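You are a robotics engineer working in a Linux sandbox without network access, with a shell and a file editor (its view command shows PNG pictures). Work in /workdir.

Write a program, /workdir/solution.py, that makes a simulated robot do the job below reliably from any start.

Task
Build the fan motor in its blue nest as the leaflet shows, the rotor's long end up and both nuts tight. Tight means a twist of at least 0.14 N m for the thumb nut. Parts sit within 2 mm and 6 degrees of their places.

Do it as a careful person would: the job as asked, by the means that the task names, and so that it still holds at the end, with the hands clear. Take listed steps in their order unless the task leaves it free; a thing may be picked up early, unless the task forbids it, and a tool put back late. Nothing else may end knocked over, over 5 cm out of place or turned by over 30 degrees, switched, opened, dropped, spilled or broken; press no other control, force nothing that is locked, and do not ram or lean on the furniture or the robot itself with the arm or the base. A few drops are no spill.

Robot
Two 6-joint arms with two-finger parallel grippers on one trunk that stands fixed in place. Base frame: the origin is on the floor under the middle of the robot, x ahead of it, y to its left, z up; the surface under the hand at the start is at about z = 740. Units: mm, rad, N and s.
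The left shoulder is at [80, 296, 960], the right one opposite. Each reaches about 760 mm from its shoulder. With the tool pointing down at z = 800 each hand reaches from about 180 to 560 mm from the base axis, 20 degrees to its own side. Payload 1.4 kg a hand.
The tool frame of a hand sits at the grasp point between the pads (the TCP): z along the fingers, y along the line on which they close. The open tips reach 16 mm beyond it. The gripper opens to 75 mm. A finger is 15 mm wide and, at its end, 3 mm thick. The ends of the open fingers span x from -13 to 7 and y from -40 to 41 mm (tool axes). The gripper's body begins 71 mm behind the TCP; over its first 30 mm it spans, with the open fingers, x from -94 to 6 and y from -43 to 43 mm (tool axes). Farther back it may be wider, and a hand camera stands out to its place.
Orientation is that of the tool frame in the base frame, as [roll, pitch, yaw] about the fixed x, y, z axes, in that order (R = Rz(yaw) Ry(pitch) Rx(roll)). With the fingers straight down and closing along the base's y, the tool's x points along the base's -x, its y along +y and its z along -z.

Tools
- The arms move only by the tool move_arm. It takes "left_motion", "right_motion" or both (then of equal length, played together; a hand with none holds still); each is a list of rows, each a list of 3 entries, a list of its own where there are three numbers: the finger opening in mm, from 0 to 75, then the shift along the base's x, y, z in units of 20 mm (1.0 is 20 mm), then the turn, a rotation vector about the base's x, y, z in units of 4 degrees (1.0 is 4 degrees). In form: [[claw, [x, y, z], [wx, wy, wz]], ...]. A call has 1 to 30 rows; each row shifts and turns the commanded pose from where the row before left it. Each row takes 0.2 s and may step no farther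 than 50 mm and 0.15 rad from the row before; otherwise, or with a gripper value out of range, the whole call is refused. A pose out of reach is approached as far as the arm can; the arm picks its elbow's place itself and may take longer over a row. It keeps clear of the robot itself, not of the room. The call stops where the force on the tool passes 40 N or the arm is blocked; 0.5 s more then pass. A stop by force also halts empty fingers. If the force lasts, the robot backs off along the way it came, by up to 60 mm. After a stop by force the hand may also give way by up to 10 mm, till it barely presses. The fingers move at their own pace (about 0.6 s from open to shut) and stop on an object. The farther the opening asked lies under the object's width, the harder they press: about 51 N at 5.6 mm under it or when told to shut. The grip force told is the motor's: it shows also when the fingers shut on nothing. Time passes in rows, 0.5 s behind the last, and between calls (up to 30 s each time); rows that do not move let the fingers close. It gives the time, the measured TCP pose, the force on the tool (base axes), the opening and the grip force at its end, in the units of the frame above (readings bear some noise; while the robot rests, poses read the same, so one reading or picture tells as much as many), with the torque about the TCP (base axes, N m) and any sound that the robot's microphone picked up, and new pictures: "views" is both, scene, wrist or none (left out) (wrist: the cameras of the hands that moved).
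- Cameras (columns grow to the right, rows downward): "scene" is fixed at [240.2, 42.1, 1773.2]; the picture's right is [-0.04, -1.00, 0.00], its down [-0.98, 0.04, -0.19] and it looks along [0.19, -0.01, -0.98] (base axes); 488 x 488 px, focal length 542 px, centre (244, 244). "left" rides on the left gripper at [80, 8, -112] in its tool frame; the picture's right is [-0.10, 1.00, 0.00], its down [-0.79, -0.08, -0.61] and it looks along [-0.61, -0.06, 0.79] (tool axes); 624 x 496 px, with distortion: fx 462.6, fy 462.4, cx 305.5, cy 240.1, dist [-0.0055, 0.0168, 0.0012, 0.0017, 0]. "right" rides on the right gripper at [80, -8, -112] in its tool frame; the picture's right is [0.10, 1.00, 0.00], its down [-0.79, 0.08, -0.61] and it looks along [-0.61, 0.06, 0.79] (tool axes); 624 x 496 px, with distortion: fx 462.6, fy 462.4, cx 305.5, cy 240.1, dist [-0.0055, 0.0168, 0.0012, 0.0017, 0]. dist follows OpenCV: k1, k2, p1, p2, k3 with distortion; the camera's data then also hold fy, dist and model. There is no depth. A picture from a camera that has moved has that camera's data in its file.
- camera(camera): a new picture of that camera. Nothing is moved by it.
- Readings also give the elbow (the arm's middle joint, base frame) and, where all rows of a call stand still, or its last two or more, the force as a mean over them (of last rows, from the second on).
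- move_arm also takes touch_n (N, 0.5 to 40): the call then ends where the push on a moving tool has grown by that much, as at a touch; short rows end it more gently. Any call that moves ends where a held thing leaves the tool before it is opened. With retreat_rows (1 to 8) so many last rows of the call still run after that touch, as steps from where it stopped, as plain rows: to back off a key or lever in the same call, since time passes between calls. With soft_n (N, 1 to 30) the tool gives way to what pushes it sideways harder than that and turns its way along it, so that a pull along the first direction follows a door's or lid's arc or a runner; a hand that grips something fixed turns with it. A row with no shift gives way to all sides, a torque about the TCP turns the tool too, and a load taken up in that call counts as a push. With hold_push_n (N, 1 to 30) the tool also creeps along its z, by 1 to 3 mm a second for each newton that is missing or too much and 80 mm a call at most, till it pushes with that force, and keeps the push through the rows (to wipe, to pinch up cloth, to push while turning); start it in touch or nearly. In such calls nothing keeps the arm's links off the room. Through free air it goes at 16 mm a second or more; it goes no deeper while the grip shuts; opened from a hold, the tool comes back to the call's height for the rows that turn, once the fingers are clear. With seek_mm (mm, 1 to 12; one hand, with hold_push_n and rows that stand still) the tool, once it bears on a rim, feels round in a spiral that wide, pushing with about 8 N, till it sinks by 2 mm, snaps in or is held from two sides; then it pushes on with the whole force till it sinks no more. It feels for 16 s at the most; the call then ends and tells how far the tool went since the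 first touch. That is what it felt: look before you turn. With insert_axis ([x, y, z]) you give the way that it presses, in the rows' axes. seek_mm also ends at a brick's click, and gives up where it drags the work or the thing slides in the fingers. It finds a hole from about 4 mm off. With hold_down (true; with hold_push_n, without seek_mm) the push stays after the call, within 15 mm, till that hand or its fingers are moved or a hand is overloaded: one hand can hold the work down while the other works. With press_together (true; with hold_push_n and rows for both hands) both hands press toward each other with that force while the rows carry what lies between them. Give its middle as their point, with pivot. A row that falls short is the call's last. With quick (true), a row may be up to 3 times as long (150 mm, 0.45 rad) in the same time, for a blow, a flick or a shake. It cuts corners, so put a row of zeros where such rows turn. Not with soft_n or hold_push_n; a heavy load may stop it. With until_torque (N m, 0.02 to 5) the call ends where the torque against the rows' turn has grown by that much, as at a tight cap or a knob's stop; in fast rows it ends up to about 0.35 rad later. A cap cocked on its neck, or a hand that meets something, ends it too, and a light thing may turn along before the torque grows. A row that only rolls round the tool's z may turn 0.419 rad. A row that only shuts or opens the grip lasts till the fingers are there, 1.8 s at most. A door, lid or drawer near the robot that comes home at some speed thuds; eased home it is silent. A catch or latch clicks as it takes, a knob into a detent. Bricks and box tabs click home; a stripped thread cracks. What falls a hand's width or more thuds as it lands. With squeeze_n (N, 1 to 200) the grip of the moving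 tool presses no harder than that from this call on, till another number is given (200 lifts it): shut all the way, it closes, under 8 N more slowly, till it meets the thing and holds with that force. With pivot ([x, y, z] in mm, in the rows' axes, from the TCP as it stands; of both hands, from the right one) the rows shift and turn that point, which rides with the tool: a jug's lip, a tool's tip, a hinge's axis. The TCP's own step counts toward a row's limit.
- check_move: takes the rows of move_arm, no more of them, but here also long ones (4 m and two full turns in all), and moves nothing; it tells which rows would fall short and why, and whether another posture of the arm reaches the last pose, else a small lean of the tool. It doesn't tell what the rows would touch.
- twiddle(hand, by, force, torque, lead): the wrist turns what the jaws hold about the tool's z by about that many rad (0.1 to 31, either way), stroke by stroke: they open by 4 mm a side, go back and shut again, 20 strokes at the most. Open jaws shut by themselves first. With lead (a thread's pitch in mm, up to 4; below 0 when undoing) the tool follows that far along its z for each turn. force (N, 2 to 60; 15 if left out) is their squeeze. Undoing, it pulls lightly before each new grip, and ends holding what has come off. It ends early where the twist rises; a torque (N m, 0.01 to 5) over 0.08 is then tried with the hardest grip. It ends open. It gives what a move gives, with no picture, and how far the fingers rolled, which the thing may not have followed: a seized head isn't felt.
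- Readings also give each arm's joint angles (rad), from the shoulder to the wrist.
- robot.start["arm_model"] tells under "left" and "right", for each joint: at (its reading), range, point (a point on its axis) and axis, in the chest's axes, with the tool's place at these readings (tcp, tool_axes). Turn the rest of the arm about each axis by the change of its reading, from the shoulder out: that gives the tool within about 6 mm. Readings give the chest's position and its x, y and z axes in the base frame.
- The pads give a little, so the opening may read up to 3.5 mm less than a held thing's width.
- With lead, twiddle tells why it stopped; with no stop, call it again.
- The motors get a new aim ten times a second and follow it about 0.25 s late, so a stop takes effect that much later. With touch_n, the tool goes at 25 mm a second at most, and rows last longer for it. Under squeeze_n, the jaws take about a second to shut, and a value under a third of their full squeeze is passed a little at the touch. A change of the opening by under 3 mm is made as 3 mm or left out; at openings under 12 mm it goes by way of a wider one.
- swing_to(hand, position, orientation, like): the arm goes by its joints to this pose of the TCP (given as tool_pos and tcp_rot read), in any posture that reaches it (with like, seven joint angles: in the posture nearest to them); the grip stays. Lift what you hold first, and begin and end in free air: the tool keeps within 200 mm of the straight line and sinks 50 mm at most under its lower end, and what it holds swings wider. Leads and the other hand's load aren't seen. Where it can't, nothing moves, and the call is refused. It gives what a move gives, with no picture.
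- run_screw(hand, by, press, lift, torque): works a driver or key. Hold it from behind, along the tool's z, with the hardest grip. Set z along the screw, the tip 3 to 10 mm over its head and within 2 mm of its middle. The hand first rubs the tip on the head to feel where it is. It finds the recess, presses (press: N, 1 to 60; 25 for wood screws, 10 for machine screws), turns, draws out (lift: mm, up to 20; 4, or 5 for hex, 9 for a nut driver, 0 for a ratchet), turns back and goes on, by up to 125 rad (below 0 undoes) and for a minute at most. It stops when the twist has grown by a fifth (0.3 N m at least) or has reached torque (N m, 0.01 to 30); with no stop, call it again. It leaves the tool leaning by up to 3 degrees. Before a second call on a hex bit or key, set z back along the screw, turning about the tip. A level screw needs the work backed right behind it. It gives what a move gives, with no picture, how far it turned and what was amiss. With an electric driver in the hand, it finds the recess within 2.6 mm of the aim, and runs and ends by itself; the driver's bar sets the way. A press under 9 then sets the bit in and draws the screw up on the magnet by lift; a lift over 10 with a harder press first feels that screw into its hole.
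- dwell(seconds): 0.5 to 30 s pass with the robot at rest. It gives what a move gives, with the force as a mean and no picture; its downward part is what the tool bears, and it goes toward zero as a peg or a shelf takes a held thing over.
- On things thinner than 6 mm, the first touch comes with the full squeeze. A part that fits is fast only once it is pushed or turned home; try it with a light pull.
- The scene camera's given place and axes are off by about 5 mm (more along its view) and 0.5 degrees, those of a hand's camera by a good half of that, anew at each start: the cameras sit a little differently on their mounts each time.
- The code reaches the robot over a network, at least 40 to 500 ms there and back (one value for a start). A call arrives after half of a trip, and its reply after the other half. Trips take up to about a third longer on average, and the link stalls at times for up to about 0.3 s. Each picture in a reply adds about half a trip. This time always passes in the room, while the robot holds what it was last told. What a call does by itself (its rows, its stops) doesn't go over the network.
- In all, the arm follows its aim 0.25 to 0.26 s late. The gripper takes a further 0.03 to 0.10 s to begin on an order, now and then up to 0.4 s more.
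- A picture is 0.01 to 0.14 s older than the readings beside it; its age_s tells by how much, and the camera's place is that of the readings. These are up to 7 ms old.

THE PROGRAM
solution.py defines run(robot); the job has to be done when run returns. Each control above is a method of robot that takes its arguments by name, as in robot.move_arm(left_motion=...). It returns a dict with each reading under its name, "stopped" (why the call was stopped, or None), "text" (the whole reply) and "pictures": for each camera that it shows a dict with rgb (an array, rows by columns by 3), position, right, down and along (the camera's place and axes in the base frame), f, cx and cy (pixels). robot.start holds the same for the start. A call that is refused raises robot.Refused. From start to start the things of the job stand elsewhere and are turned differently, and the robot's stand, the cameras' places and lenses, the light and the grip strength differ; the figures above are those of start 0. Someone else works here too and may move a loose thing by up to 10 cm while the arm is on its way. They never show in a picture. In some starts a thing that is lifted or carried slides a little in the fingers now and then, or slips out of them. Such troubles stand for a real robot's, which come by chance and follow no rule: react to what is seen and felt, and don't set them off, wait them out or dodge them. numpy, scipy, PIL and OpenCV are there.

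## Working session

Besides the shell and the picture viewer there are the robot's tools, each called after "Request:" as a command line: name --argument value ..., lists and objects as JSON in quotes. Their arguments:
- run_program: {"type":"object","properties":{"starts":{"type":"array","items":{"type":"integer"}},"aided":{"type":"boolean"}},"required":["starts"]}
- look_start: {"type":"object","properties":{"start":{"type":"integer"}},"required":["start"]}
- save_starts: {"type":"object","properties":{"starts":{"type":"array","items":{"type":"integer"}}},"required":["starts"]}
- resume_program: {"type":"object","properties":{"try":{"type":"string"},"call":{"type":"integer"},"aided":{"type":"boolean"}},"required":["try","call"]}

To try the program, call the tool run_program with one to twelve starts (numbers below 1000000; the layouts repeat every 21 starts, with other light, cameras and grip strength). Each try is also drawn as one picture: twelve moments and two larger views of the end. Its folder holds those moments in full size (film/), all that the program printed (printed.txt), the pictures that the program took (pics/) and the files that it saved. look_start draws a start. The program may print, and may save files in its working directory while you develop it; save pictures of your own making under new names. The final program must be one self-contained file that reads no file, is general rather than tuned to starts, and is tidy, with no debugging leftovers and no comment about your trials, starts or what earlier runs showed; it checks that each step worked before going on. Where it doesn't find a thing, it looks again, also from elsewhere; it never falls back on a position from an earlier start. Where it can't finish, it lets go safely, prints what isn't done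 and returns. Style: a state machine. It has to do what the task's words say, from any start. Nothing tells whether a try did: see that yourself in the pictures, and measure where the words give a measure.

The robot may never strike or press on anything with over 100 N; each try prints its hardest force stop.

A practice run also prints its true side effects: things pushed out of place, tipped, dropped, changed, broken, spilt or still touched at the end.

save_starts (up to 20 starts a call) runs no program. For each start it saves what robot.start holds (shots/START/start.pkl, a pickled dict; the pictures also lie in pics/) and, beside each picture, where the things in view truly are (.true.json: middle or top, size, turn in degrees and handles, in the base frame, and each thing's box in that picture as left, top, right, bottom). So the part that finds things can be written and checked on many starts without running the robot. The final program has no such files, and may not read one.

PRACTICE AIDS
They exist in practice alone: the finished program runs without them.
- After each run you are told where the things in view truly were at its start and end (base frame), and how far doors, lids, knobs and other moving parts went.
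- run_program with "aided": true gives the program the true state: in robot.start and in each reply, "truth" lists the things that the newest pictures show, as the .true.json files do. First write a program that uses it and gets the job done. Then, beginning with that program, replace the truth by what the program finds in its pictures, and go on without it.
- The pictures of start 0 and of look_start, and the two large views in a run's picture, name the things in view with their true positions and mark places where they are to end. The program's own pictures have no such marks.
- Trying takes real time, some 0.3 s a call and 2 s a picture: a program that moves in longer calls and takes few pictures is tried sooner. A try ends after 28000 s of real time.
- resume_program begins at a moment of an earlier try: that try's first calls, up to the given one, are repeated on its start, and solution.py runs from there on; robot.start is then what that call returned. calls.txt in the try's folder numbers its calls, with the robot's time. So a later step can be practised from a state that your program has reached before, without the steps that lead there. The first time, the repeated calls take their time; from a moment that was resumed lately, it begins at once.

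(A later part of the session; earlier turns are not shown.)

```bash
cd /workdir && cat src/e_hand.py src/g_site.py
```

```text
# ---------------------------------------------------------------------------------------------
# A hand: where it truly is, and how to take it somewhere
# ---------------------------------------------------------------------------------------------

OPEN = 75.0
HARDEST = 200.0
FRICTION = np.array([5.5, 15.0, 8.0, 6.5, 7.5, 5.0]) * 1e-3  # how far each joint trails its aim (rad)
SCATTER = np.array([1.5, 3.0, 3.5, 3.5, 2.0, 2.0]) * 1e-3  # of where a joint comes to rest (rad)
WANDER = 0.7  # of where the tool comes to rest besides (mm)
PLAY = np.array([3.0, 0.5, 0.5, 1.0, 2.0, 1.0]) * 1e-3  # half the backlash of each joint (rad)
STIFFNESS = np.array([80.0, 80.0, 80.0, 10.0, 10.0, 10.0])  # N m per rad
LINK_MASSES = (1.2, 1.0, 0.45, 0.4, 0.75)
NO_FORCE = np.zeros(3)

# The errors that each hand learns from its pictures.
OFFSETS, SAG, SLACK, TOOL, FRAME, LOCAL, SUBJECT = (slice(i, i + 6) for i in range(0, 42, 6))
ERROR_SPREAD = np.r_[0.0, [0.04] * 5, 0.06 / STIFFNESS, [0.4] * 6, [1.5] * 3, 0.01, 0.01, 0.0,
                     25.0, 25.0, 6.0, 0.012, 0.012, 0.08, [0.5] * 3, [0.002] * 3, [0.0] * 6]
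SURPRISE = 18.0  # chi-square of a fit that the known doubt does not explain
UPSET = uncertainty(2.5, 0.6)
MIDDLE = np.array([520.0, 0.0, BENCH])  # the frame's own error turns about this point


class Trouble(Exception):
    """Something went otherwise than planned; the step may be tried again."""


def lever(arm):
    """Turns a nudge about one point into the same nudge about a point `arm` further."""
    matrix = np.eye(6)
    matrix[:3, 3:] = np.cross(arm, np.eye(3))
    return matrix


class Lag:
    """Learns where the joints rest beside their aim: off by a droop, and behind by friction."""

    def __init__(self):
        self.values = np.r_[np.zeros(6), FRICTION]
        self.doubt = np.diag(np.r_[[0.002] * 6, 0.25 * FRICTION, [1.0] * 3] ** 2)

    def offset(self, lead):
        """`lead` is the way that each joint went last, from -1 to 1."""
        return self.values[:6] - lead * self.values[6:]

    def learn(self, surprise, lead, way, jacobian):
        """Takes in how far the joints missed. Returns the share of it that is drift of the commanded pose."""
        self.doubt += np.diag(np.r_[np.full(6, 0.0015 ** 2 * way), (0.15 * FRICTION) ** 2 * way, [0.15 ** 2] * 3])
        moved = np.abs(lead) > 0.99
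        per_mm = np.linalg.pinv(jacobian)[moved, :3]
        slopes = np.hstack([np.eye(6)[moved], -np.diag(lead)[moved], per_mm])
        spread = slopes @ self.doubt @ slopes.T + np.diag(SCATTER[moved] ** 2) + per_mm @ per_mm.T * WANDER ** 2
        weighted = np.linalg.solve(spread, surprise[moved])
        step = self.doubt @ slopes.T @ weighted * 4 / max(4.0, math.sqrt(surprise[moved] @ weighted))
        self.doubt -= self.doubt @ slopes.T @ np.linalg.solve(spread, slopes @ self.doubt)
        self.values += step[:12]
        return step[12:]


class Hand:
    """Poses are true ones, in the frame that the nest fixes; `joints` are the motors' readings."""

    def __init__(self, robot, name):
        self.robot = robot
        self.name = name
        self.side = 1 if name == "left" else -1
        self.chain = Chain(robot.start, name)
        self.errors = np.zeros(len(ERROR_SPREAD))
        self.errors[SAG] = 0.08 / STIFFNESS
        self.doubt = np.diag(ERROR_SPREAD ** 2)
        self.lag = Lag()
        self.subject = None
        self.load = None
        self.weight = 0.0
        self.push = NO_FORCE
        self.slack = np.zeros(6)
        self.claw = OPEN
        self.joints = np.array(robot.start[name + "_joint angles"])[self.chain.used]
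        self.take(robot.start)
        self.command, self.aim = self.read, self.joints
        self.mount = inverse(self.read) @ View(robot.start["pictures"][name]).camera

    # ----- readings

    def take(self, reply):
        self.reply = reply
        self.read = pose(reply[self.name + "_tool_pos"],
                         Rotation.from_euler("xyz", reply[self.name + "_tcp_rot"]).as_matrix())
        self.opening = reply[self.name + "_opening"]
        joints = np.array(reply[self.name + "_joint angles"])[self.chain.used]
        weights = np.array([5.0] * 3 + [0.7e3] * 3)  # against the noise of the joints' own readings
        slopes = self.chain.jacobian(joints) * weights[:, None]
        miss = difference(self.read, self.chain.forward(joints)) * weights
        self.pass_through(joints + np.linalg.solve(slopes.T @ slopes + 1e6 * np.eye(6), slopes.T @ miss))

    def pass_through(self, joints):
        """Follows the backlash, and lets the local error fade with the way gone."""
        self.slack = np.clip(self.slack + (joints - self.joints) / PLAY, -1, 1)
        kept = math.exp(-np.linalg.norm(joints - self.joints) / 0.6)
        self.joints = joints
        self.errors[LOCAL] *= kept
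        self.doubt[LOCAL] *= kept
        self.doubt[:, LOCAL] *= kept
        self.doubt[LOCAL, LOCAL] += np.diag(ERROR_SPREAD[LOCAL] ** 2) * (1 - kept ** 2) * 1.3

    def twist(self, axis):
        """The torque that the motors tell of, about the upright line through `axis` (N m)."""
        force = self.reply[self.name + "_ft_force"]
        return self.reply[self.name + "_torque"][2] + np.cross(self.place[:3, 3] - axis, force)[2] / 1000

    def model(self, joints):
        """The true pose at these readings, and how it depends on the errors."""
        tool, points, axes = self.chain.frames(joints)
        centres = [points[1:3].mean(0), points[2:4].mean(0), points[3], points[4], apply(tool, [-43, 0, -95])]
        torque = (np.cross(tool[:3, 3] - points, -self.push - self.weight * UP) * axes).sum(1) / 1000
        for link, (mass, centre) in enumerate(zip(LINK_MASSES, centres)):
            torque[:link + 2] += (np.cross(centre - points, -9.81e-3 * mass * UP) * axes).sum(1)[:link + 2]
        slack = -PLAY * self.slack
        e = self.errors
        true_joints = joints + e[OFFSETS] + e[SAG] * torque + (1 + e[SLACK]) * slack
        place = nudged(pose(MIDDLE), e[FRAME]) @ pose(-MIDDLE) @ self.chain.forward(true_joints)
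        place = nudged(place @ nudged(np.eye(4), e[TOOL]), e[LOCAL])
        jacobian = self.chain.jacobian(true_joints)
        return place, np.hstack([jacobian, jacobian * torque, jacobian * slack, np.kron(np.eye(2), place[:3, :3]),
                                 lever(place[:3, 3] - MIDDLE - e[FRAME][:3]), np.eye(6), np.zeros((6, 6))])

    @property
    def place(self):
        return self.model(self.joints)[0]

    def joints_for(self, target, joints=None):
        """The readings at which the tool is at `target`, and what is missed (mm)."""
        joints = self.chain.guess(target) if joints is None else joints
        for _ in range(2):
            joints, miss = self.chain.solve(self.chain.forward(joints) @ inverse(self.model(joints)[0]) @ target, joints)
        return joints, miss

    def reach(self, target, bend=0.7):
        """The readings for `target` if it lies well within reach, else None."""
        joints, miss = self.joints_for(target)
        room = np.minimum(joints - self.chain.limits[:, 0], self.chain.limits[:, 1] - joints)
        return joints if miss < 0.5 and joints[2] > bend and room.min() > 0.12 else None

    def bearing_of(self, point):
        """The heading that points straight out from the shoulder toward `point`, and its distance."""
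        way = np.asarray(point)[:2] - self.chain.points[0][:2]
        return math.atan2(way[1], way[0]), float(np.linalg.norm(way))

    def nearest(self, target):
        """The readings for `target`, drawn toward the shoulder as far as is needed to reach it."""
        heading = self.bearing_of(target[:3, 3])[0]
        for back in range(0, 300, 8):
            joints = self.reach(shifted(target, -back * level(heading)), 0.62)
            if joints is not None:
                return joints
        raise Trouble(f"a pose is out of the {self.name} arm's reach")

    def spheres(self, joints):
        """Balls (x, y, z, radius) that cover the arm from the shoulder to the fingertips."""
        tool, points, _ = self.chain.frames(joints)
        links = np.vstack([np.linspace(points[1], points[2], 6), np.linspace(points[2], points[3], 6), points[4]])
        return np.vstack([np.c_[links, np.full(len(links), 60.0)],
                          np.c_[apply(tool, HAND_BALLS[:, :3]), HAND_BALLS[:, 3]]])

    def body(self):
        return gripper_shape(self.opening, self.side), self.place

    # ----- pictures

    def view(self):
        """A picture from this hand's camera, at the pose that the camera is believed to have."""
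        if self.name not in (self.reply.get("pictures") or {}):
            self.reply = {**self.reply, "pictures": self.robot.camera(camera=self.name)["pictures"]}
        view = View(self.reply["pictures"][self.name])
        view.camera = self.place @ self.mount
        return view

    def find_mount(self):
        """Measures how the camera sits, from the outline of the fingers."""
        view = self.view()
        view.camera = self.mount
        fingers = Shape()
        fingers.samples = gripper_shape(self.opening, self.side).samples
        tries = []
        for depth in (-4, 0, 4):
            start = pose(view.camera[:3, 2] * depth)
            shift, score = view.best_shift(fingers, start, 30)
            tries.append((score, shifted(start, (view.rays(view.centre + shift) - view.rays(view.centre)) * 130)))
        fit = view.fit(fingers, np.eye(4), uncertainty(3, 0.25), start=max(tries, key=lambda t: t[0])[1],
                       spreads=WIDE)
        if fit.good(0.75):
            self.mount = inverse(fit.place) @ self.mount
        return fit.good(0.75)

    def attend(self, place, covariance):
        """Makes a loose thing the subject, whose pose is then learnt along with the hand's errors."""
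        self.subject = place
        self.errors[SUBJECT] = 0
        self.doubt[SUBJECT] = self.doubt[:, SUBJECT] = 0
        self.doubt[SUBJECT, SUBJECT] = covariance

    def loosen(self, home, covariance, kept):
        """Allows for the subject having been pushed about within its play round `home`."""
        self.subject = nudged(home, kept * difference(self.subject, home))
        self.doubt[SUBJECT] *= kept
        self.doubt[:, SUBJECT] *= kept
        self.doubt[SUBJECT, SUBJECT] += covariance * (1 - kept ** 2)

    def measure(self, view, shape, place=None, others=(), wary=True, **options):
        """Fits a fixed thing at `place`, or else the subject. A surprise is put down to a passing error."""
        expected = self.subject if place is None else place
        tool, slopes = self.model(self.joints)
        slopes = -lever(expected[:3, 3] - tool[:3, 3]) @ slopes
        slopes[:, SUBJECT] = np.eye(6) * (place is None)
        covariance = slopes @ self.doubt @ slopes.T
        fit = view.fit(shape, expected, covariance, [self.body(), *others], **options)
        fit.slopes, fit.covariance, fit.step = slopes, covariance, difference(fit.place, expected)
        if wary and fit.good() and fit.step @ np.linalg.solve(covariance, fit.step) > SURPRISE:
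            trace("(!)", end="")  #D
            self.doubt[LOCAL, LOCAL] += UPSET
            return self.measure(view, shape, place, others, wary=False, start=fit.place)
        return fit

    def learn(self, fit, view):
        record("fit", self, fit=fit)  #D
        shared = self.doubt @ fit.slopes.T
        self.errors += shared @ np.linalg.solve(fit.covariance, fit.step)
        self.doubt -= shared @ np.linalg.solve(np.eye(6) + fit.information @ fit.covariance, fit.information) @ shared.T
        self.doubt = (self.doubt + self.doubt.T) / 2
        self.doubt[LOCAL, LOCAL] += np.diag(ERROR_SPREAD[LOCAL] ** 2) * 0.03
        if self.subject is not None:
            self.subject = nudged(self.subject, self.errors[SUBJECT])
            self.errors[SUBJECT] = 0
        view.camera = self.place @ self.mount

    def track(self, view, shape, place=None, others=(), agreement=0.7):
        """Learns from a thing in the picture, searching more widely if it is not where expected."""
        fit = self.measure(view, shape, place, others)
        if fit.count > 40 and fit.agreement < agreement:
            self.doubt[LOCAL, LOCAL] += UPSET
            start = view.locate(shape, self.subject if place is None else place, 36, [self.body(), *others])[0]
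            fits = [self.measure(view, shape, place, others, **options)
                    for options in ({}, {"start": start, "spreads": WIDE})]
            fit = max(fits, key=lambda found: found.agreement)
        if fit.good(count=40):
            self.learn(fit, view)
        trace(f"[{fit.agreement:.2f}/{fit.count}]", end="")  #D
        return fit.good(count=40)

    # ----- moves

    def play(self, aims, claw, **options):
        """One row for each set of joint aims, or more where the step would be too long."""
        steps = []
        for aim in aims:
            whole = difference(self.chain.forward(aim), self.command)
            count = 1 + int(max(np.linalg.norm(whole[:3]) / 47, np.linalg.norm(whole[3:]) / 0.145))
            steps += [whole / count] * count
            self.command, self.aim = nudged(self.command, whole), aim
        self.send(steps, claw, **options)

    def send(self, steps, claw, look=False, **options):
        self.claw = float(claw)
        rows = [[self.claw, (step[:3] / 20).tolist(), (step[3:] / (4 * DEG)).tolist()]
                for step in steps + [np.zeros(6)] * look]
        for first in range(0, len(rows), 30):
            if look and first + 30 >= len(rows):
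                options["views"] = "wrist"
            reply = self.robot.move_arm(**{self.name + "_motion": rows[first:first + 30]}, **options)
            self.take(reply)
            record("move", self, options=options)  #D
            if "the measured one" in reply["text"] or "out of reach" in reply["text"]:
                self.command, self.aim = self.read, self.joints
            if "torque grew" in (reply["stopped"] or ""):
                return
            if reply["stopped"]:
                raise Trouble(reply["stopped"])

    def aim_for(self, joints, lead):
        """The aim at which the joints rest at these readings, under the load and the push."""
        torque = self.chain.jacobian(joints)[:3].T @ (self.push + self.weight * UP) / 1000
        return joints + torque / STIFFNESS - self.lag.offset(lead)

    def spaced(self, route, pace):
        """Joint readings for rows of at most `pace` mm along the route, easing in and out."""
        fine = np.vstack([np.linspace(a, b, 2 + int(np.abs(b - a).max() / 0.05))[:-1]
                          for a, b in zip(route, route[1:])] + [route[-1]])
        poses = [self.chain.forward(joints) for joints in fine]
        steps = np.array([difference(b, a) for a, b in zip(poses, poses[1:])])
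        way = np.r_[0, np.cumsum(np.maximum(np.linalg.norm(steps[:, :3], axis=1),
                                            np.linalg.norm(steps[:, 3:], axis=1) * 280) + 1e-9)]
< truncated lines 294-319 >
... 1) / count), joints)
                if miss > 3 or joints[2] < 0.35:
                    raise Trouble(f"a pose is out of the {self.name} arm's reach")
                route.append(joints)
            place = target
        return route

    def fine(self, target, point):
        """Readings for a pose close by. A small turn of the shoulder is left to the wrist, which is finer."""
        joints = self.line([target])[-1]
        spare = joints[0] - self.joints[0]
        if abs(spare) < 0.005:
            slopes = np.diag([1, 1, 1, 25, 25, 100]) @ lever(point - self.place[:3, 3]) @ self.chain.jacobian(joints)
            joints += np.r_[-spare, np.linalg.lstsq(slopes[:, 1:], slopes[:, 0] * spare, rcond=None)[0]]
        return joints

    def go(self, *targets, **options):
        self.follow(self.line(targets), **options)

    def settle(self, target, tolerance, claw=None):
        """Goes to a pose close by, and again while the readings tell that it was missed."""
        for attempt in range(8):
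            if np.abs(difference(self.place, target)[:3]).max() < tolerance * (1 + 0.1 * attempt):
                return
            self.follow([self.fine(target, apply(target, [0, 0, FINGER_END]))], pace=3, claw=claw)

    def ease(self):
        """Ends any push, so that the arm stays where it is when the fingers open."""
        rows, self.push = 2 + int(-self.push[2] / 4), NO_FORCE
        self.play(np.linspace(self.aim, self.aim_for(self.joints, 0), rows)[1:], self.claw)

    def grip(self, claw, **options):
        self.send([np.zeros(6)], claw, **options)

    def lookout(self, heading, radius):
        """The readings at which the camera looks over the bench from high up."""
        target = pose(self.chain.points[0] * [1, 1, 0] + radius * level(heading) + (BENCH + 235) * UP,
                      tool_axes(heading, 5 * DEG))
        return self.chain.solve(target, self.chain.guess(target))[0]

    def sight(self, point, heading, tilt, distance):
        """A pose at which the camera sees `point` beside the fingertips."""
        axes = tool_axes(heading, tilt)
        return pose(point - axes @ (LENS + distance * np.array([-0.41, 0, 0.91])), axes)


class Load:
    """A part between the fingers; its poses are in the tool frame."""

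    SNUG = uncertainty([0.5, 0.25, 0.5], [0.3, 0.7, 0.3])
    LOOSE = uncertainty([0.7, 0.5, 4.0], [0.5, 6.0, 0.5])  # along the heading, across it, and up

    def __init__(self, hand, kind, place):
        self.hand = hand
        self.kind = kind
        self.held = self.anchor = inverse(hand.place) @ place
        self.agreement = None

    @property
    def place(self):
        return self.hand.place @ self.held

    def is_there(self):
        return -4.5 < self.hand.opening - self.kind.width < 3

    def check(self, view, others=()):
        """Measures how the part sits in the fingers, since it may have slid."""
        if not self.is_there():
            raise Trouble(f"the {self.kind.name} is not in the fingers")
        tool, others = self.hand.place, [self.hand.body(), *others]
        axes = np.kron(np.eye(2), turn(UP * heading_of(tool)))
        anchor = tool @ self.anchor
        fit = view.fit(self.kind.shape, anchor, axes @ self.SNUG @ axes.T, others, start=self.place)
        moved = separation(fit.place, anchor) > 1.2
        if self.agreement is None or moved or fit.agreement < self.agreement - 0.12:
            leaning = [nudged(self.place, np.r_[0, 0, 0, tool[:3, 1] * lean * DEG]) for lean in (-14, -7, 0, 7, 14)]
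            starts = [fit.place, view.search(self.kind.shape, leaning, 40, others)[0]]
            loose = max((view.fit(self.kind.shape, anchor, axes @ self.LOOSE @ axes.T, others, start, spreads)
                         for start, spreads in zip(starts, (NARROW, WIDE))), key=lambda found: found.agreement)
            if moved or loose.agreement > fit.agreement + 0.05:
                fit = loose
                trace(" slid", difference(inverse(tool) @ fit.place, self.anchor) * D6, end="")  #D
            if not fit.good():
                raise Trouble(f"the {self.kind.name} does not sit well in the fingers")
            self.anchor, self.agreement = inverse(tool) @ fit.place, fit.agreement
        trace(f"[h{fit.agreement:.2f}]", end="")  #D
        self.held = inverse(tool) @ fit.place


# ---------------------------------------------------------------------------------------------
# The workplace: what stands where, and which grasps and ways are free
# ---------------------------------------------------------------------------------------------

TILTS = np.arange(14, 51, 4) * DEG
MAT_REACH = 540.0  # the mat is taken to be free this far to either side of the nest
OVER_ALL = 115.0  # higher than any part
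HOVER = 16.0  # a part comes straight down from this far over the stack
STACK_PLAY = uncertainty([1.0, 1.0, 0.2], [0.25, 0.25, 1.5])  # of the motor in its nest
NUT_CLAW = 30.0
RELAY_COST = 12.0


class Plan:
    """How a part is to be moved: the hand's tilt, its headings, and a spot if it goes to the bench."""

    def __init__(self, cost, hand, part, tilt, take, give, spot=None):
        self.cost = cost
        self.hand = hand
        self.part = part
        self.tilt = tilt
        self.take = take
        self.give = give
        self.spot = spot


Strokes = collections.namedtuple("Strokes", "hand tilt headings")


def tilt_cost(tilt):
    return 0.5 * abs(tilt / DEG - 18) + 1.5 * max(0.0, tilt / DEG - 34)


def crowding(gap):
    return 1.2 * max(0.0, 4.5 - gap) ** 2 if gap > -4 else np.inf


def pressing(top, heading, tilt):
    """The tool's pose at which the fingertips bear on either side of `top`."""
    axes = tool_axes(heading, tilt)
    return pose(top - axes @ [FINGER_FRONT - 1.5, 0, FINGER_END], axes)


def turning(foot, heading, tilt):
    """The tool's pose for turning a nut, with its rim well within the pads."""
    return NUT.grasp(foot - UP - 2 * level(heading), heading, tilt)


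class Site:
    """The nest, the stack that is built in it, and the chart of the bench round it."""

    def __init__(self, hands, nest):
        self.hands = hands
        self.nest = self.home = self.stack = nest
        self.built = REAR
        self.chart = None

    def bodies(self, stout=False):
        """The nest and the stack; `stout` allows for a stud or the shaft that is right before the lens."""
        rods = [Prism(solid.half[0] + 3, np.add(solid.z, 3), solid.centre)
                for solid in self.built.solids if stout and solid.half[0] < 4]
        return [(NEST, self.nest), (self.built, self.stack)] + [(Shape(rods), self.stack)] * stout

    def other(self, hand):
        return self.hands[hand is self.hands[0]]

    def seat(self, step, height):
        return self.stack @ pose([*step.centre, height])

    def top(self):
        return max(solid.z[1] for solid in self.built.solids)

    # ----- looking

    def attend(self, hand):
        hand.attend(self.stack, STACK_PLAY)

    def observe(self, hand, cover=(), kept=0.94):
        """Corrects the hand's pose, that of the stack and that of the load from one picture."""
        view = hand.view()
        if hand.load:
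            hand.load.check(view, self.bodies())
            cover = [*cover, (hand.load.kind.shape, hand.load.place)]
        hand.loosen(self.home, STACK_PLAY, kept)
        hand.track(view, NEST, self.nest, [*cover, (self.built, hand.subject)], 0.78)
        if not hand.track(view, self.built, None, [*cover, (NEST, self.nest)], 0.62):
            raise Trouble("the motor does not show as expected")
        self.stack = hand.subject
        return view

    # ----- room

    def clearance(self, points, but=None):
        gap = self.chart.clearance(points, but) - 4 if self.chart else np.inf
        near = points[np.linalg.norm(points - self.nest[:3, 3] - 50 * UP, axis=1) < 120]
        if len(near):
            gap = min(gap, *(shape.distance(apply(inverse(place), near)) for shape, place in self.bodies()))
        return gap

    def gaps(self, tool, claw, but=None):
        """How far the gripper keeps from things at large, and from the studs and the shaft."""
        rods = self.built.rods()
        local = apply(inverse(tool) @ self.stack, rods[:, :3])
        return (self.clearance(apply(tool, gripper_points(claw)), but),
                min((solid.distance(local) - rods[:, 3]).min() for solid in gripper_shape(claw, 1, 0).solids))

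    def strain(self, hand, target, bend=0.7):
        """The cost of a pose: the arm should be well bent, over the mat and away from the other arm."""
        joints = hand.reach(target, bend)
        if joints is None:
            return np.inf
        own, other = hand.spheres(joints), self.other(hand).spheres(self.other(hand).joints)
        apart = np.linalg.norm(own[:, None, :3] - other[:, :3], axis=2) - own[:, 3:] - other[:, 3]
        if apart.min() < 0 or np.abs(own[-len(HAND_BALLS):, 1] - self.nest[1, 3]).max() > MAT_REACH:
            return np.inf
        return 50 * max(0.0, 1.2 - joints[2]) ** 2

    def route(self, hand, target):
        """Readings for a way up, across and down to `target`, no higher than is needed."""
        points, end = gripper_points(hand.opening)[::3], hand.nearest(target)
        if hand.load:
            points = np.vstack([points, apply(hand.load.held, hand.load.kind.underside())])
        for height in (40, 65, 90, 125, 150, 180):
            ends = [hand.nearest(shifted(place, UP * max(0, BENCH + height - apply(place, points)[:, 2].min())))
                    for place in (hand.place, target)]
            swept = np.vstack([apply(hand.model(joints)[0], points) for joints in np.linspace(*ends, 24)])
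            lowest = swept[:, 2].min() - BENCH
            if lowest > OVER_ALL or hand.load and lowest > 25 and self.clearance(swept) > 13:
                break
        return [*ends, end]

    # ----- plans

    def best_heading(self, hand, kind, place, tilt, rise, crowd):
        """The cheapest heading at which to hold a part that is at `place`, as (cost, heading)."""
        foot = place[:3, 3]
        bearing, best = hand.bearing_of(foot)[0], (np.inf, None)
        if hand.reach(kind.grasp(foot, bearing, tilt)) is None:
            return best
        pitch = 90 * DEG if kind.square else 7.5 * DEG
        for swing in sorted(wrap(yaw_of(place) - bearing, pitch) + np.arange(-9, 10) * pitch, key=abs):
            cost, grasp = 0.15 * abs(swing) / DEG, kind.grasp(foot, bearing + swing, tilt)
            if cost >= best[0] or abs(swing) > 66 * DEG:
                break
            cost += crowd(grasp)
            if cost < best[0]:
                cost += self.strain(hand, grasp)
            if cost < best[0] and self.strain(hand, shifted(grasp, rise * UP), 0.62) < np.inf:
                best = cost, bearing + swing
        return best

    def taking(self, hand, part, tilt):
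        return self.best_heading(hand, part.kind, part.place, tilt, 30,
                                 lambda grasp: sum(map(crowding, self.gaps(grasp, part.kind.claw, part))))

    def giving(self, hand, step, tilt):
        kind = step.kind

        def crowd(grasp):
            gaps = [self.gaps(grasp, claw) for claw in (kind.width - 1, kind.release_claw())]
            if kind is not NUT:
                top = self.seat(step, step.seat + kind.face)[:3, 3]
                gaps.append((np.inf, self.gaps(pressing(top, heading_of(grasp), tilt), step.span)[1] + 1.5))
            return sum(map(crowding, np.min(gaps, axis=0)))

        return self.best_heading(hand, kind, self.seat(step, step.rest), tilt, self.top() + HOVER - step.rest, crowd)

    def plan(self, step, may_relay):
        """The cheapest way to bring a part to its seat; it may be better set down nearer first."""
        ways = [(hand, tilt, tilt_cost(tilt), *self.giving(hand, step, tilt)) for hand in self.hands for tilt in TILTS]
        takes = {(hand, tilt, part): self.taking(hand, part, tilt)
                 for hand in self.hands for tilt in TILTS for part in self.chart.of_kind(step.kind)}
        plans = [Plan(base + giving + takes[hand, tilt, part][0], hand, part, tilt, takes[hand, tilt, part][1], give)
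                 for hand, tilt, base, giving, give in ways for part in self.chart.of_kind(step.kind)]
        best = min(plans, key=lambda plan: plan.cost)
        finisher, _, base, giving, _ = min(ways, key=lambda way: way[2] + way[3])
        (hand, tilt, part), (taking, take) = min(takes.items(), key=lambda item: tilt_cost(item[0][1]) + item[1][0])
        relayed = tilt_cost(tilt) / 2 + taking + base + giving + RELAY_COST * (2 if step.kind is ROTOR else 1)
        if may_relay and relayed < best.cost:
            spot = self.free_spot(hand, finisher, part, tilt)
            if spot:
                return Plan(relayed, hand, part, tilt, take, *spot)
        return best if best.cost < np.inf else None

    def free_spot(self, hand, finisher, part, tilt):
        """A heading and a bare place on the mat where one hand can leave a part for the next."""
        bare = cv2.distanceTransform(self.chart.bare.astype(np.uint8), cv2.DIST_L2, 3) * CELL
        spots = on_bench(list(itertools.product(range(50, 200, 10), range(10, GRID_SIZE[1], 10))))
        spots = spots[bare[tuple(cells_of(spots).T[::-1])] > part.kind.radius + 25]
        spots = sorted(spots, key=lambda spot: sum(abs(arm.bearing_of(spot)[1] - 440) for arm in (hand, finisher))
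                       + 0.15 * np.linalg.norm(spot - part.foot))
        for spot in spots[:120]:
            heading = hand.bearing_of(spot)[0]
            grasp = part.kind.grasp(spot, heading, tilt)
            if (self.clearance(spot[None]) > part.kind.radius + 35
                    and min(self.gaps(grasp, part.kind.claw, part)) > 8 and self.strain(hand, grasp) < np.inf):
                return heading, spot
        return None

    def strokes(self, step):
        """The hand, its tilt and the headings, first to last, for turning a nut on its stud."""
        foot, best = self.seat(step, step.seat)[:3, 3], (np.inf, None)
        for hand, tilt in itertools.product(self.hands, TILTS):
            headings = hand.bearing_of(foot)[0] + np.arange(66, -67, -6) * DEG
            strains = {}
            for heading in headings:
                grasp = turning(foot, heading, tilt)
                roomy = min(*self.gaps(grasp, NUT.width), *self.gaps(grasp, NUT_CLAW)) > 3
                strains[heading] = self.strain(hand, grasp) if roomy else np.inf
            for is_free, run in itertools.groupby(headings, key=lambda heading: strains[heading] < np.inf):
                run = list(run)
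                cost = tilt_cost(tilt) + 500 / len(run) + np.mean([strains[heading] for heading in run])
                if is_free and len(run) > 6 and cost < best[0]:
                    best = cost, Strokes(hand, tilt, run)
        return best[1]
```

```bash
cd /workdir && sed -n 290,325p src/e_hand.py && cat src/f_survey.py src/d_arm.py
```

```text
        poses = [self.chain.forward(joints) for joints in fine]
        steps = np.array([difference(b, a) for a, b in zip(poses, poses[1:])])
        way = np.r_[0, np.cumsum(np.maximum(np.linalg.norm(steps[:, :3], axis=1),
                                            np.linalg.norm(steps[:, 3:], axis=1) * 280) + 1e-9)]
        count = math.ceil(way[-1] / pace) + (way[-1] > pace / 2)
        speeds = np.minimum(1, np.minimum(np.arange(count) + 1, count - np.arange(count)) / 2)
        marks = np.cumsum(speeds) / speeds.sum() * way[-1]
        return np.array([np.interp(marks, way, column) for column in fine.T]).T

    def follow(self, route, pace=38, claw=None, free=True, **options):
        """Follows a list of joint readings. `free` tells that nothing is touched at the end."""
        start, lead, aims = self.joints, np.zeros(6), []
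        for joints in self.spaced([start, *route], pace):
            lead = np.clip(lead + (joints - self.joints) / 1.2e-3, -1, 1)
            aims.append(self.aim_for(joints, lead))
            self.pass_through(joints)
        self.play(aims, self.claw if claw is None else claw, **options)
        if free:
            record("land", self, miss=self.joints - route[-1], lead=lead, way=route[-1] - start)  #D
            way, jacobian = np.linalg.norm(self.joints - start), self.chain.jacobian(self.joints)
            self.command = shifted(self.command, self.lag.learn(self.joints - route[-1], lead, way, jacobian))

    def line(self, targets):
        """Joint readings along straight lines through the given poses."""
        route, place, joints = [], self.place, self.joints
        for target in targets:
            step = difference(target, place)
            count = 1 + int(max(np.linalg.norm(step[:3]) / 20, np.linalg.norm(step[3:]) / 0.1))
            for i in range(count):
                joints, miss = self.joints_for(nudged(place, step * (i + 1) / count), joints)
                if miss > 3 or joints[2] < 0.35:
                    raise Trouble(f"a pose is out of the {self.name} arm's reach")
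                route.append(joints)
            place = target
        return route



# ---------------------------------------------------------------------------------------------
# Finding things on the bench by their colours
# ---------------------------------------------------------------------------------------------

CELL = 2.0
GRID_CORNER = np.array([200.0, -640.0])
GRID_SIZE = (310, 660)  # cells along x (columns) and y (rows)


def ramp(values, low, high):
    return np.clip((values - low) / (high - low), 0, 1).astype(np.float32)


def tints(view):
    """For each colour of note, how much each pixel has it; all are judged against the green mat."""
    logs = np.log(view.rgb + 10)
    red, blue, light = logs[..., 0] - logs[..., 1], logs[..., 2] - logs[..., 1], logs.mean(2)
    green = (red < -0.25) & (blue < 0.1)
    if green.sum() < 200:
        raise Trouble("the mat is not in view")
    red, blue, light = (channel - np.median(channel[green]) for channel in (red, blue, light))
    warm = ramp(red, 0.2, 0.36)
    return {"mat": (1 - warm) * ramp(np.abs(blue), 0.34, 0.2),
            "blue": ramp(blue - 0.4 * red, 0.3, 0.42),
            "grey": warm * ramp(red, 0.85, 0.7) * ramp(blue, -0.1, 0.0) * ramp(light, -0.45, -0.2),
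            "alloy": warm * ramp(red, 0.85, 0.7) * ramp(blue, 0.11, 0.16) * ramp(light, -0.45, -0.2),
            "brass": warm * ramp(red, 1.05, 0.9) * ramp(blue, 0.05, -0.1),
            "copper": ramp(red, 0.7, 0.9) * ramp(blue, 0.05, -0.15),
            "red": ramp(red, 0.58, 0.72) * ramp(blue, -0.15, 0.0),
            "dark": ramp(light, -0.25, -0.5)}


def from_above(view, image, height):
    """The image laid out on the grid, right for what lies `height` above the bench."""
    cells = np.array([[CELL, 0, GRID_CORNER[0]], [0, CELL, GRID_CORNER[1]], [0, 0, BENCH + height], [0, 0, 1]])
    lens = np.array([[view.focal[0], 0, view.centre[0]], [0, view.focal[1], view.centre[1]], [0, 0, 1]])
    mapping = lens @ (inverse(view.camera) @ cells)[:3]
    flat = cv2.warpPerspective(image, mapping, GRID_SIZE, flags=cv2.INTER_LINEAR | cv2.WARP_INVERSE_MAP)
    columns, rows = np.meshgrid(*map(np.arange, GRID_SIZE), sparse=True)
    return flat * (mapping[2, 0] * columns + mapping[2, 1] * rows + mapping[2, 2] > 0)


def on_bench(cells):
    """The places of cells that are given as (column, row)."""
    cells = np.asarray(cells, float)
    return np.concatenate([GRID_CORNER + CELL * cells, np.full_like(cells[..., :1], BENCH)], -1)


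def cells_of(points):
    return np.rint((points[:, :2] - GRID_CORNER) / CELL).astype(np.int32)


def blue_patch(view):
    """The rough pose of the nest, up to quarter turns, or None if it does not show whole."""
    blue = (from_above(view, tints(view)["blue"], 12) > 0.5).astype(np.uint8)
    blue = cv2.morphologyEx(cv2.morphologyEx(blue, cv2.MORPH_OPEN, np.ones((2, 2))), cv2.MORPH_CLOSE, np.ones((9, 9)))
    outlines = cv2.findContours(blue, cv2.RETR_EXTERNAL, cv2.CHAIN_APPROX_NONE)[0]
    if not outlines:
        return None
    middle, size, angle = cv2.minAreaRect(max(outlines, key=lambda line: cv2.contourArea(cv2.convexHull(line))))
    whole = 68 < min(size) * CELL and 95 < max(size) * CELL < 190
    return upright(on_bench(middle), angle * DEG) if whole else None


def clear_of_robot(view, body, spheres):
    """1 for the pixels that show neither this gripper nor the other arm."""
    clear = np.ones(view.rgb.shape[:2], np.uint8)
    shape, place = body
    for solid in shape.solids:
        corners = view.project(apply(place, solid.corners))
        cv2.fillConvexPoly(clear, cv2.convexHull(np.clip(corners, -5000, 5000).astype(np.int32)), 0)
    for *centre, radius in spheres:
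        depth = apply(inverse(view.camera), centre)[2]
        if depth > radius:
            cv2.circle(clear, tuple(map(int, view.project(centre))), int(view.focal[0] * radius / depth), 0, -1)
    return cv2.erode(clear, np.ones((9, 9))).astype(np.float32)


def ring_mean(image, inner, outer):
    steps = np.arange(-int(outer / CELL), int(outer / CELL) + 1) * CELL
    radius = np.hypot(*np.meshgrid(steps, steps))
    ring = ((radius >= inner) & (radius <= outer)).astype(np.float32)
    return cv2.filter2D(image, -1, ring / ring.sum(), borderType=cv2.BORDER_CONSTANT)


def likely_places(view, colours, clear, kind):
    """The places on the bench at which the picture has all the signs of a kind, the best first."""
    seen = from_above(view, clear, kind.face)
    score, valid = 0, True
    for colour, inner, outer, share in kind.signs:
        shown = ring_mean(seen, inner, outer)
        mean = ring_mean(from_above(view, colours[colour] * clear, kind.face), inner, outer) / (shown + 1e-3)
        valid = valid & (mean > share) & (shown > (0.45 if colour == "mat" else 0.75))
        score = score + mean * (0.4 if colour == "mat" else 1)
    score, places = (score * valid).astype(np.float32), []
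    while score.max() > 0 and len(places) < 5:
        cell = cv2.minMaxLoc(score)[3]
        places.append(on_bench(cell))
        cv2.circle(score, cell, int(1.5 * kind.radius / CELL), 0, -1)
    return places


class Part:
    """A part that stands on the bench; `merit` tells how well it was seen."""

    def __init__(self, kind, place, merit):
        self.kind = kind
        self.place = place
        self.merit = merit

    @property
    def foot(self):
        return self.place[:3, 3]


class Chart:
    """What a round of pictures showed of the bench: the parts, and where else the mat is not bare."""

    CLUTTER_HEIGHT = 28.0
    SPINDLES = Shape([Prism(13, (0, 112)), *(Prism(10, (0, 92), centre) for centre in STUDS)])

    def __init__(self, nest, fixed, kinds):
        self.nest = nest
        self.fixed = fixed
        self.kinds = kinds
        self.parts = []
        self.sights = []
        self.bare = np.zeros(GRID_SIZE[::-1], bool)
        self.room = np.full(GRID_SIZE[::-1], 1000.0)

    def of_kind(self, kind):
        return [part for part in self.parts if part.kind is kind]

    def add(self, view, body, spheres):
        colours, clear = tints(view), clear_of_robot(view, body, spheres)
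        seen = from_above(view, clear, 0) > 0.9
        self.bare |= seen & (from_above(view, colours["mat"], 0) > 0.5)
        self.sights.append((view.eye, seen))
        for kind in self.kinds:
            for foot in likely_places(view, colours, clear, kind):
                taken = [part.foot for part in self.parts if part.kind is not kind and part.kind.square]
                on_stack = hidden(foot[None] + kind.face * UP, view.eye, [(self.SPINDLES, self.nest)])[0]
                if not on_stack and all(np.linalg.norm(foot - other) > 40 for other in [self.nest[:3, 3], *taken]):
                    self.confirm(view, kind, foot, [body, *self.fixed])
        self.map_clutter()

    def confirm(self, view, kind, foot, others):
        start = view.search(kind.shape, kind.turns(foot), 4, others)[0]
        start[2, 3] = BENCH
        fit = view.fit(kind.shape, start, uncertainty([4, 4, 0.1], [0.1, 0.1, 4 if kind.square else 0.1]), others)
        if not fit.good(0.68, 50):
            return
        part = Part(kind, fit.place, fit.agreement - np.linalg.norm(foot - view.eye) / 1000)
        rivals = [other for other in self.parts
                  if np.linalg.norm(other.foot - part.foot) < 0.7 * (kind.radius + other.kind.radius) + 4]
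        if all(other.merit < part.merit for other in rivals):
            self.parts = [other for other in self.parts if other not in rivals] + [part]

    def map_clutter(self):
        """Finds what covers the mat without being a known thing, and each cell's distance from it."""
        posts = [(self.nest[:3, 3], 72, 18), (self.nest[:3, 3], 42, 103),
                 *((part.foot, part.kind.radius, part.kind.height) for part in self.parts)]
        ring = np.array([level(angle) for angle in np.arange(0, 2 * math.pi, 0.4)])
        clutter = np.zeros_like(self.bare)
        for eye, seen in self.sights:
            shown = seen.astype(np.uint8)
            for foot, radius, height in posts:
                rim = foot + (radius + 7) * ring
                cast = eye + (rim + height * UP - eye) * (eye[2] - BENCH) / (eye[2] - BENCH - height)
                cv2.fillConvexPoly(shown, cv2.convexHull(cells_of(np.vstack([rim, cast]))), 0)
            clutter |= shown > 0
        clutter = cv2.morphologyEx((clutter & ~self.bare).astype(np.uint8), cv2.MORPH_OPEN, np.ones((4, 4)))
        self.room = cv2.distanceTransform(1 - clutter, cv2.DIST_L2, 3) * CELL

    def clearance(self, points, but=None):
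        """How far the points keep from everything on the bench outside the nest."""
        columns, rows = np.clip(cells_of(points), 0, np.array(GRID_SIZE) - 1).T
        heights = points[:, 2] - BENCH
        gap = np.maximum(self.room[rows, columns], heights - self.CLUTTER_HEIGHT).min()
        for part in self.parts:
            if part is not but:
                gap = min(gap, part.kind.bounds.distance(points - part.foot))
        return gap


# ---------------------------------------------------------------------------------------------
# Arm kinematics
# ---------------------------------------------------------------------------------------------


class Chain:
    """The six joints of one arm, from the model that the robot gives."""

    def __init__(self, start, name):
        model = start["arm_model"][name]
        chest = pose(start["chest position"], Rotation.from_matrix(np.array(start["chest axes"]).T).as_matrix())
        self.used = [i for i, axis in enumerate(model["axis"]) if np.linalg.norm(axis) > 0.5]
        self.zero = np.array(model["at"])[self.used]
        self.limits = np.array(model["range"])[self.used]
        self.points = apply(chest, np.array(model["point"])[self.used])
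        self.axes = unit(np.array(model["axis"])[self.used] @ chest[:3, :3].T)
        self.tool = chest @ pose(model["tcp"], Rotation.from_matrix(np.array(model["tool_axes"]).T).as_matrix())

    def frames(self, joints):
        """The tool's pose, and a point on each joint's axis and its direction."""
        moved, points, axes = np.eye(4), [], []
        for point, axis, angle in zip(self.points, self.axes, joints - self.zero):
            points.append(apply(moved, point))
            axes.append(moved[:3, :3] @ axis)
            rotation = turn(axis * angle)
            moved = moved @ pose(point - rotation @ point, rotation)
        return moved @ self.tool, np.array(points), np.array(axes)

    def forward(self, joints):
        return self.frames(joints)[0]

    def jacobian(self, joints):
        tool, points, axes = self.frames(joints)
        return np.vstack([np.cross(axes, tool[:3, 3] - points).T, axes.T])

    def guess(self, target):
        """Joint angles, elbow up, from which to search for a pose with the fingers down or outward."""
        way = apply(target, [-43, 0, -167]) - self.points[0]
        heading = math.atan2(way[1], way[0])
        local = turn(-UP * heading) @ target[:3, :3]
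        pitch = math.atan2(local[0, 2], -local[2, 2])
        bend = 2 * math.acos(min(0.95, math.hypot(*way[:2]) / 540))
        return np.array([heading * self.axes[0][2], 1.5 - bend / 1.6, bend, 1.5 - pitch - bend / 2.7, 1.57, 0.0])

    def solve(self, target, joints, steps=25):
        """Joint angles for a tool pose, starting from `joints`, and what is missed (mm)."""
        weights = np.r_[np.ones(3), np.ones(3) * 200]
        joints = np.array(joints, float)
        for _ in range(steps):
            tool, points, axes = self.frames(joints)
            miss = difference(target, tool) * weights
            if np.linalg.norm(miss) < 0.01:
                break
            jacobian = np.vstack([np.cross(axes, tool[:3, 3] - points).T, 200 * axes.T])
            step = np.linalg.solve(jacobian.T @ jacobian + 9 * np.eye(6), jacobian.T @ miss)
            joints = np.clip(joints + step * min(1, 0.4 / (np.abs(step).max() + 1e-12)), *self.limits.T)
        return joints, float(np.linalg.norm(miss))
```

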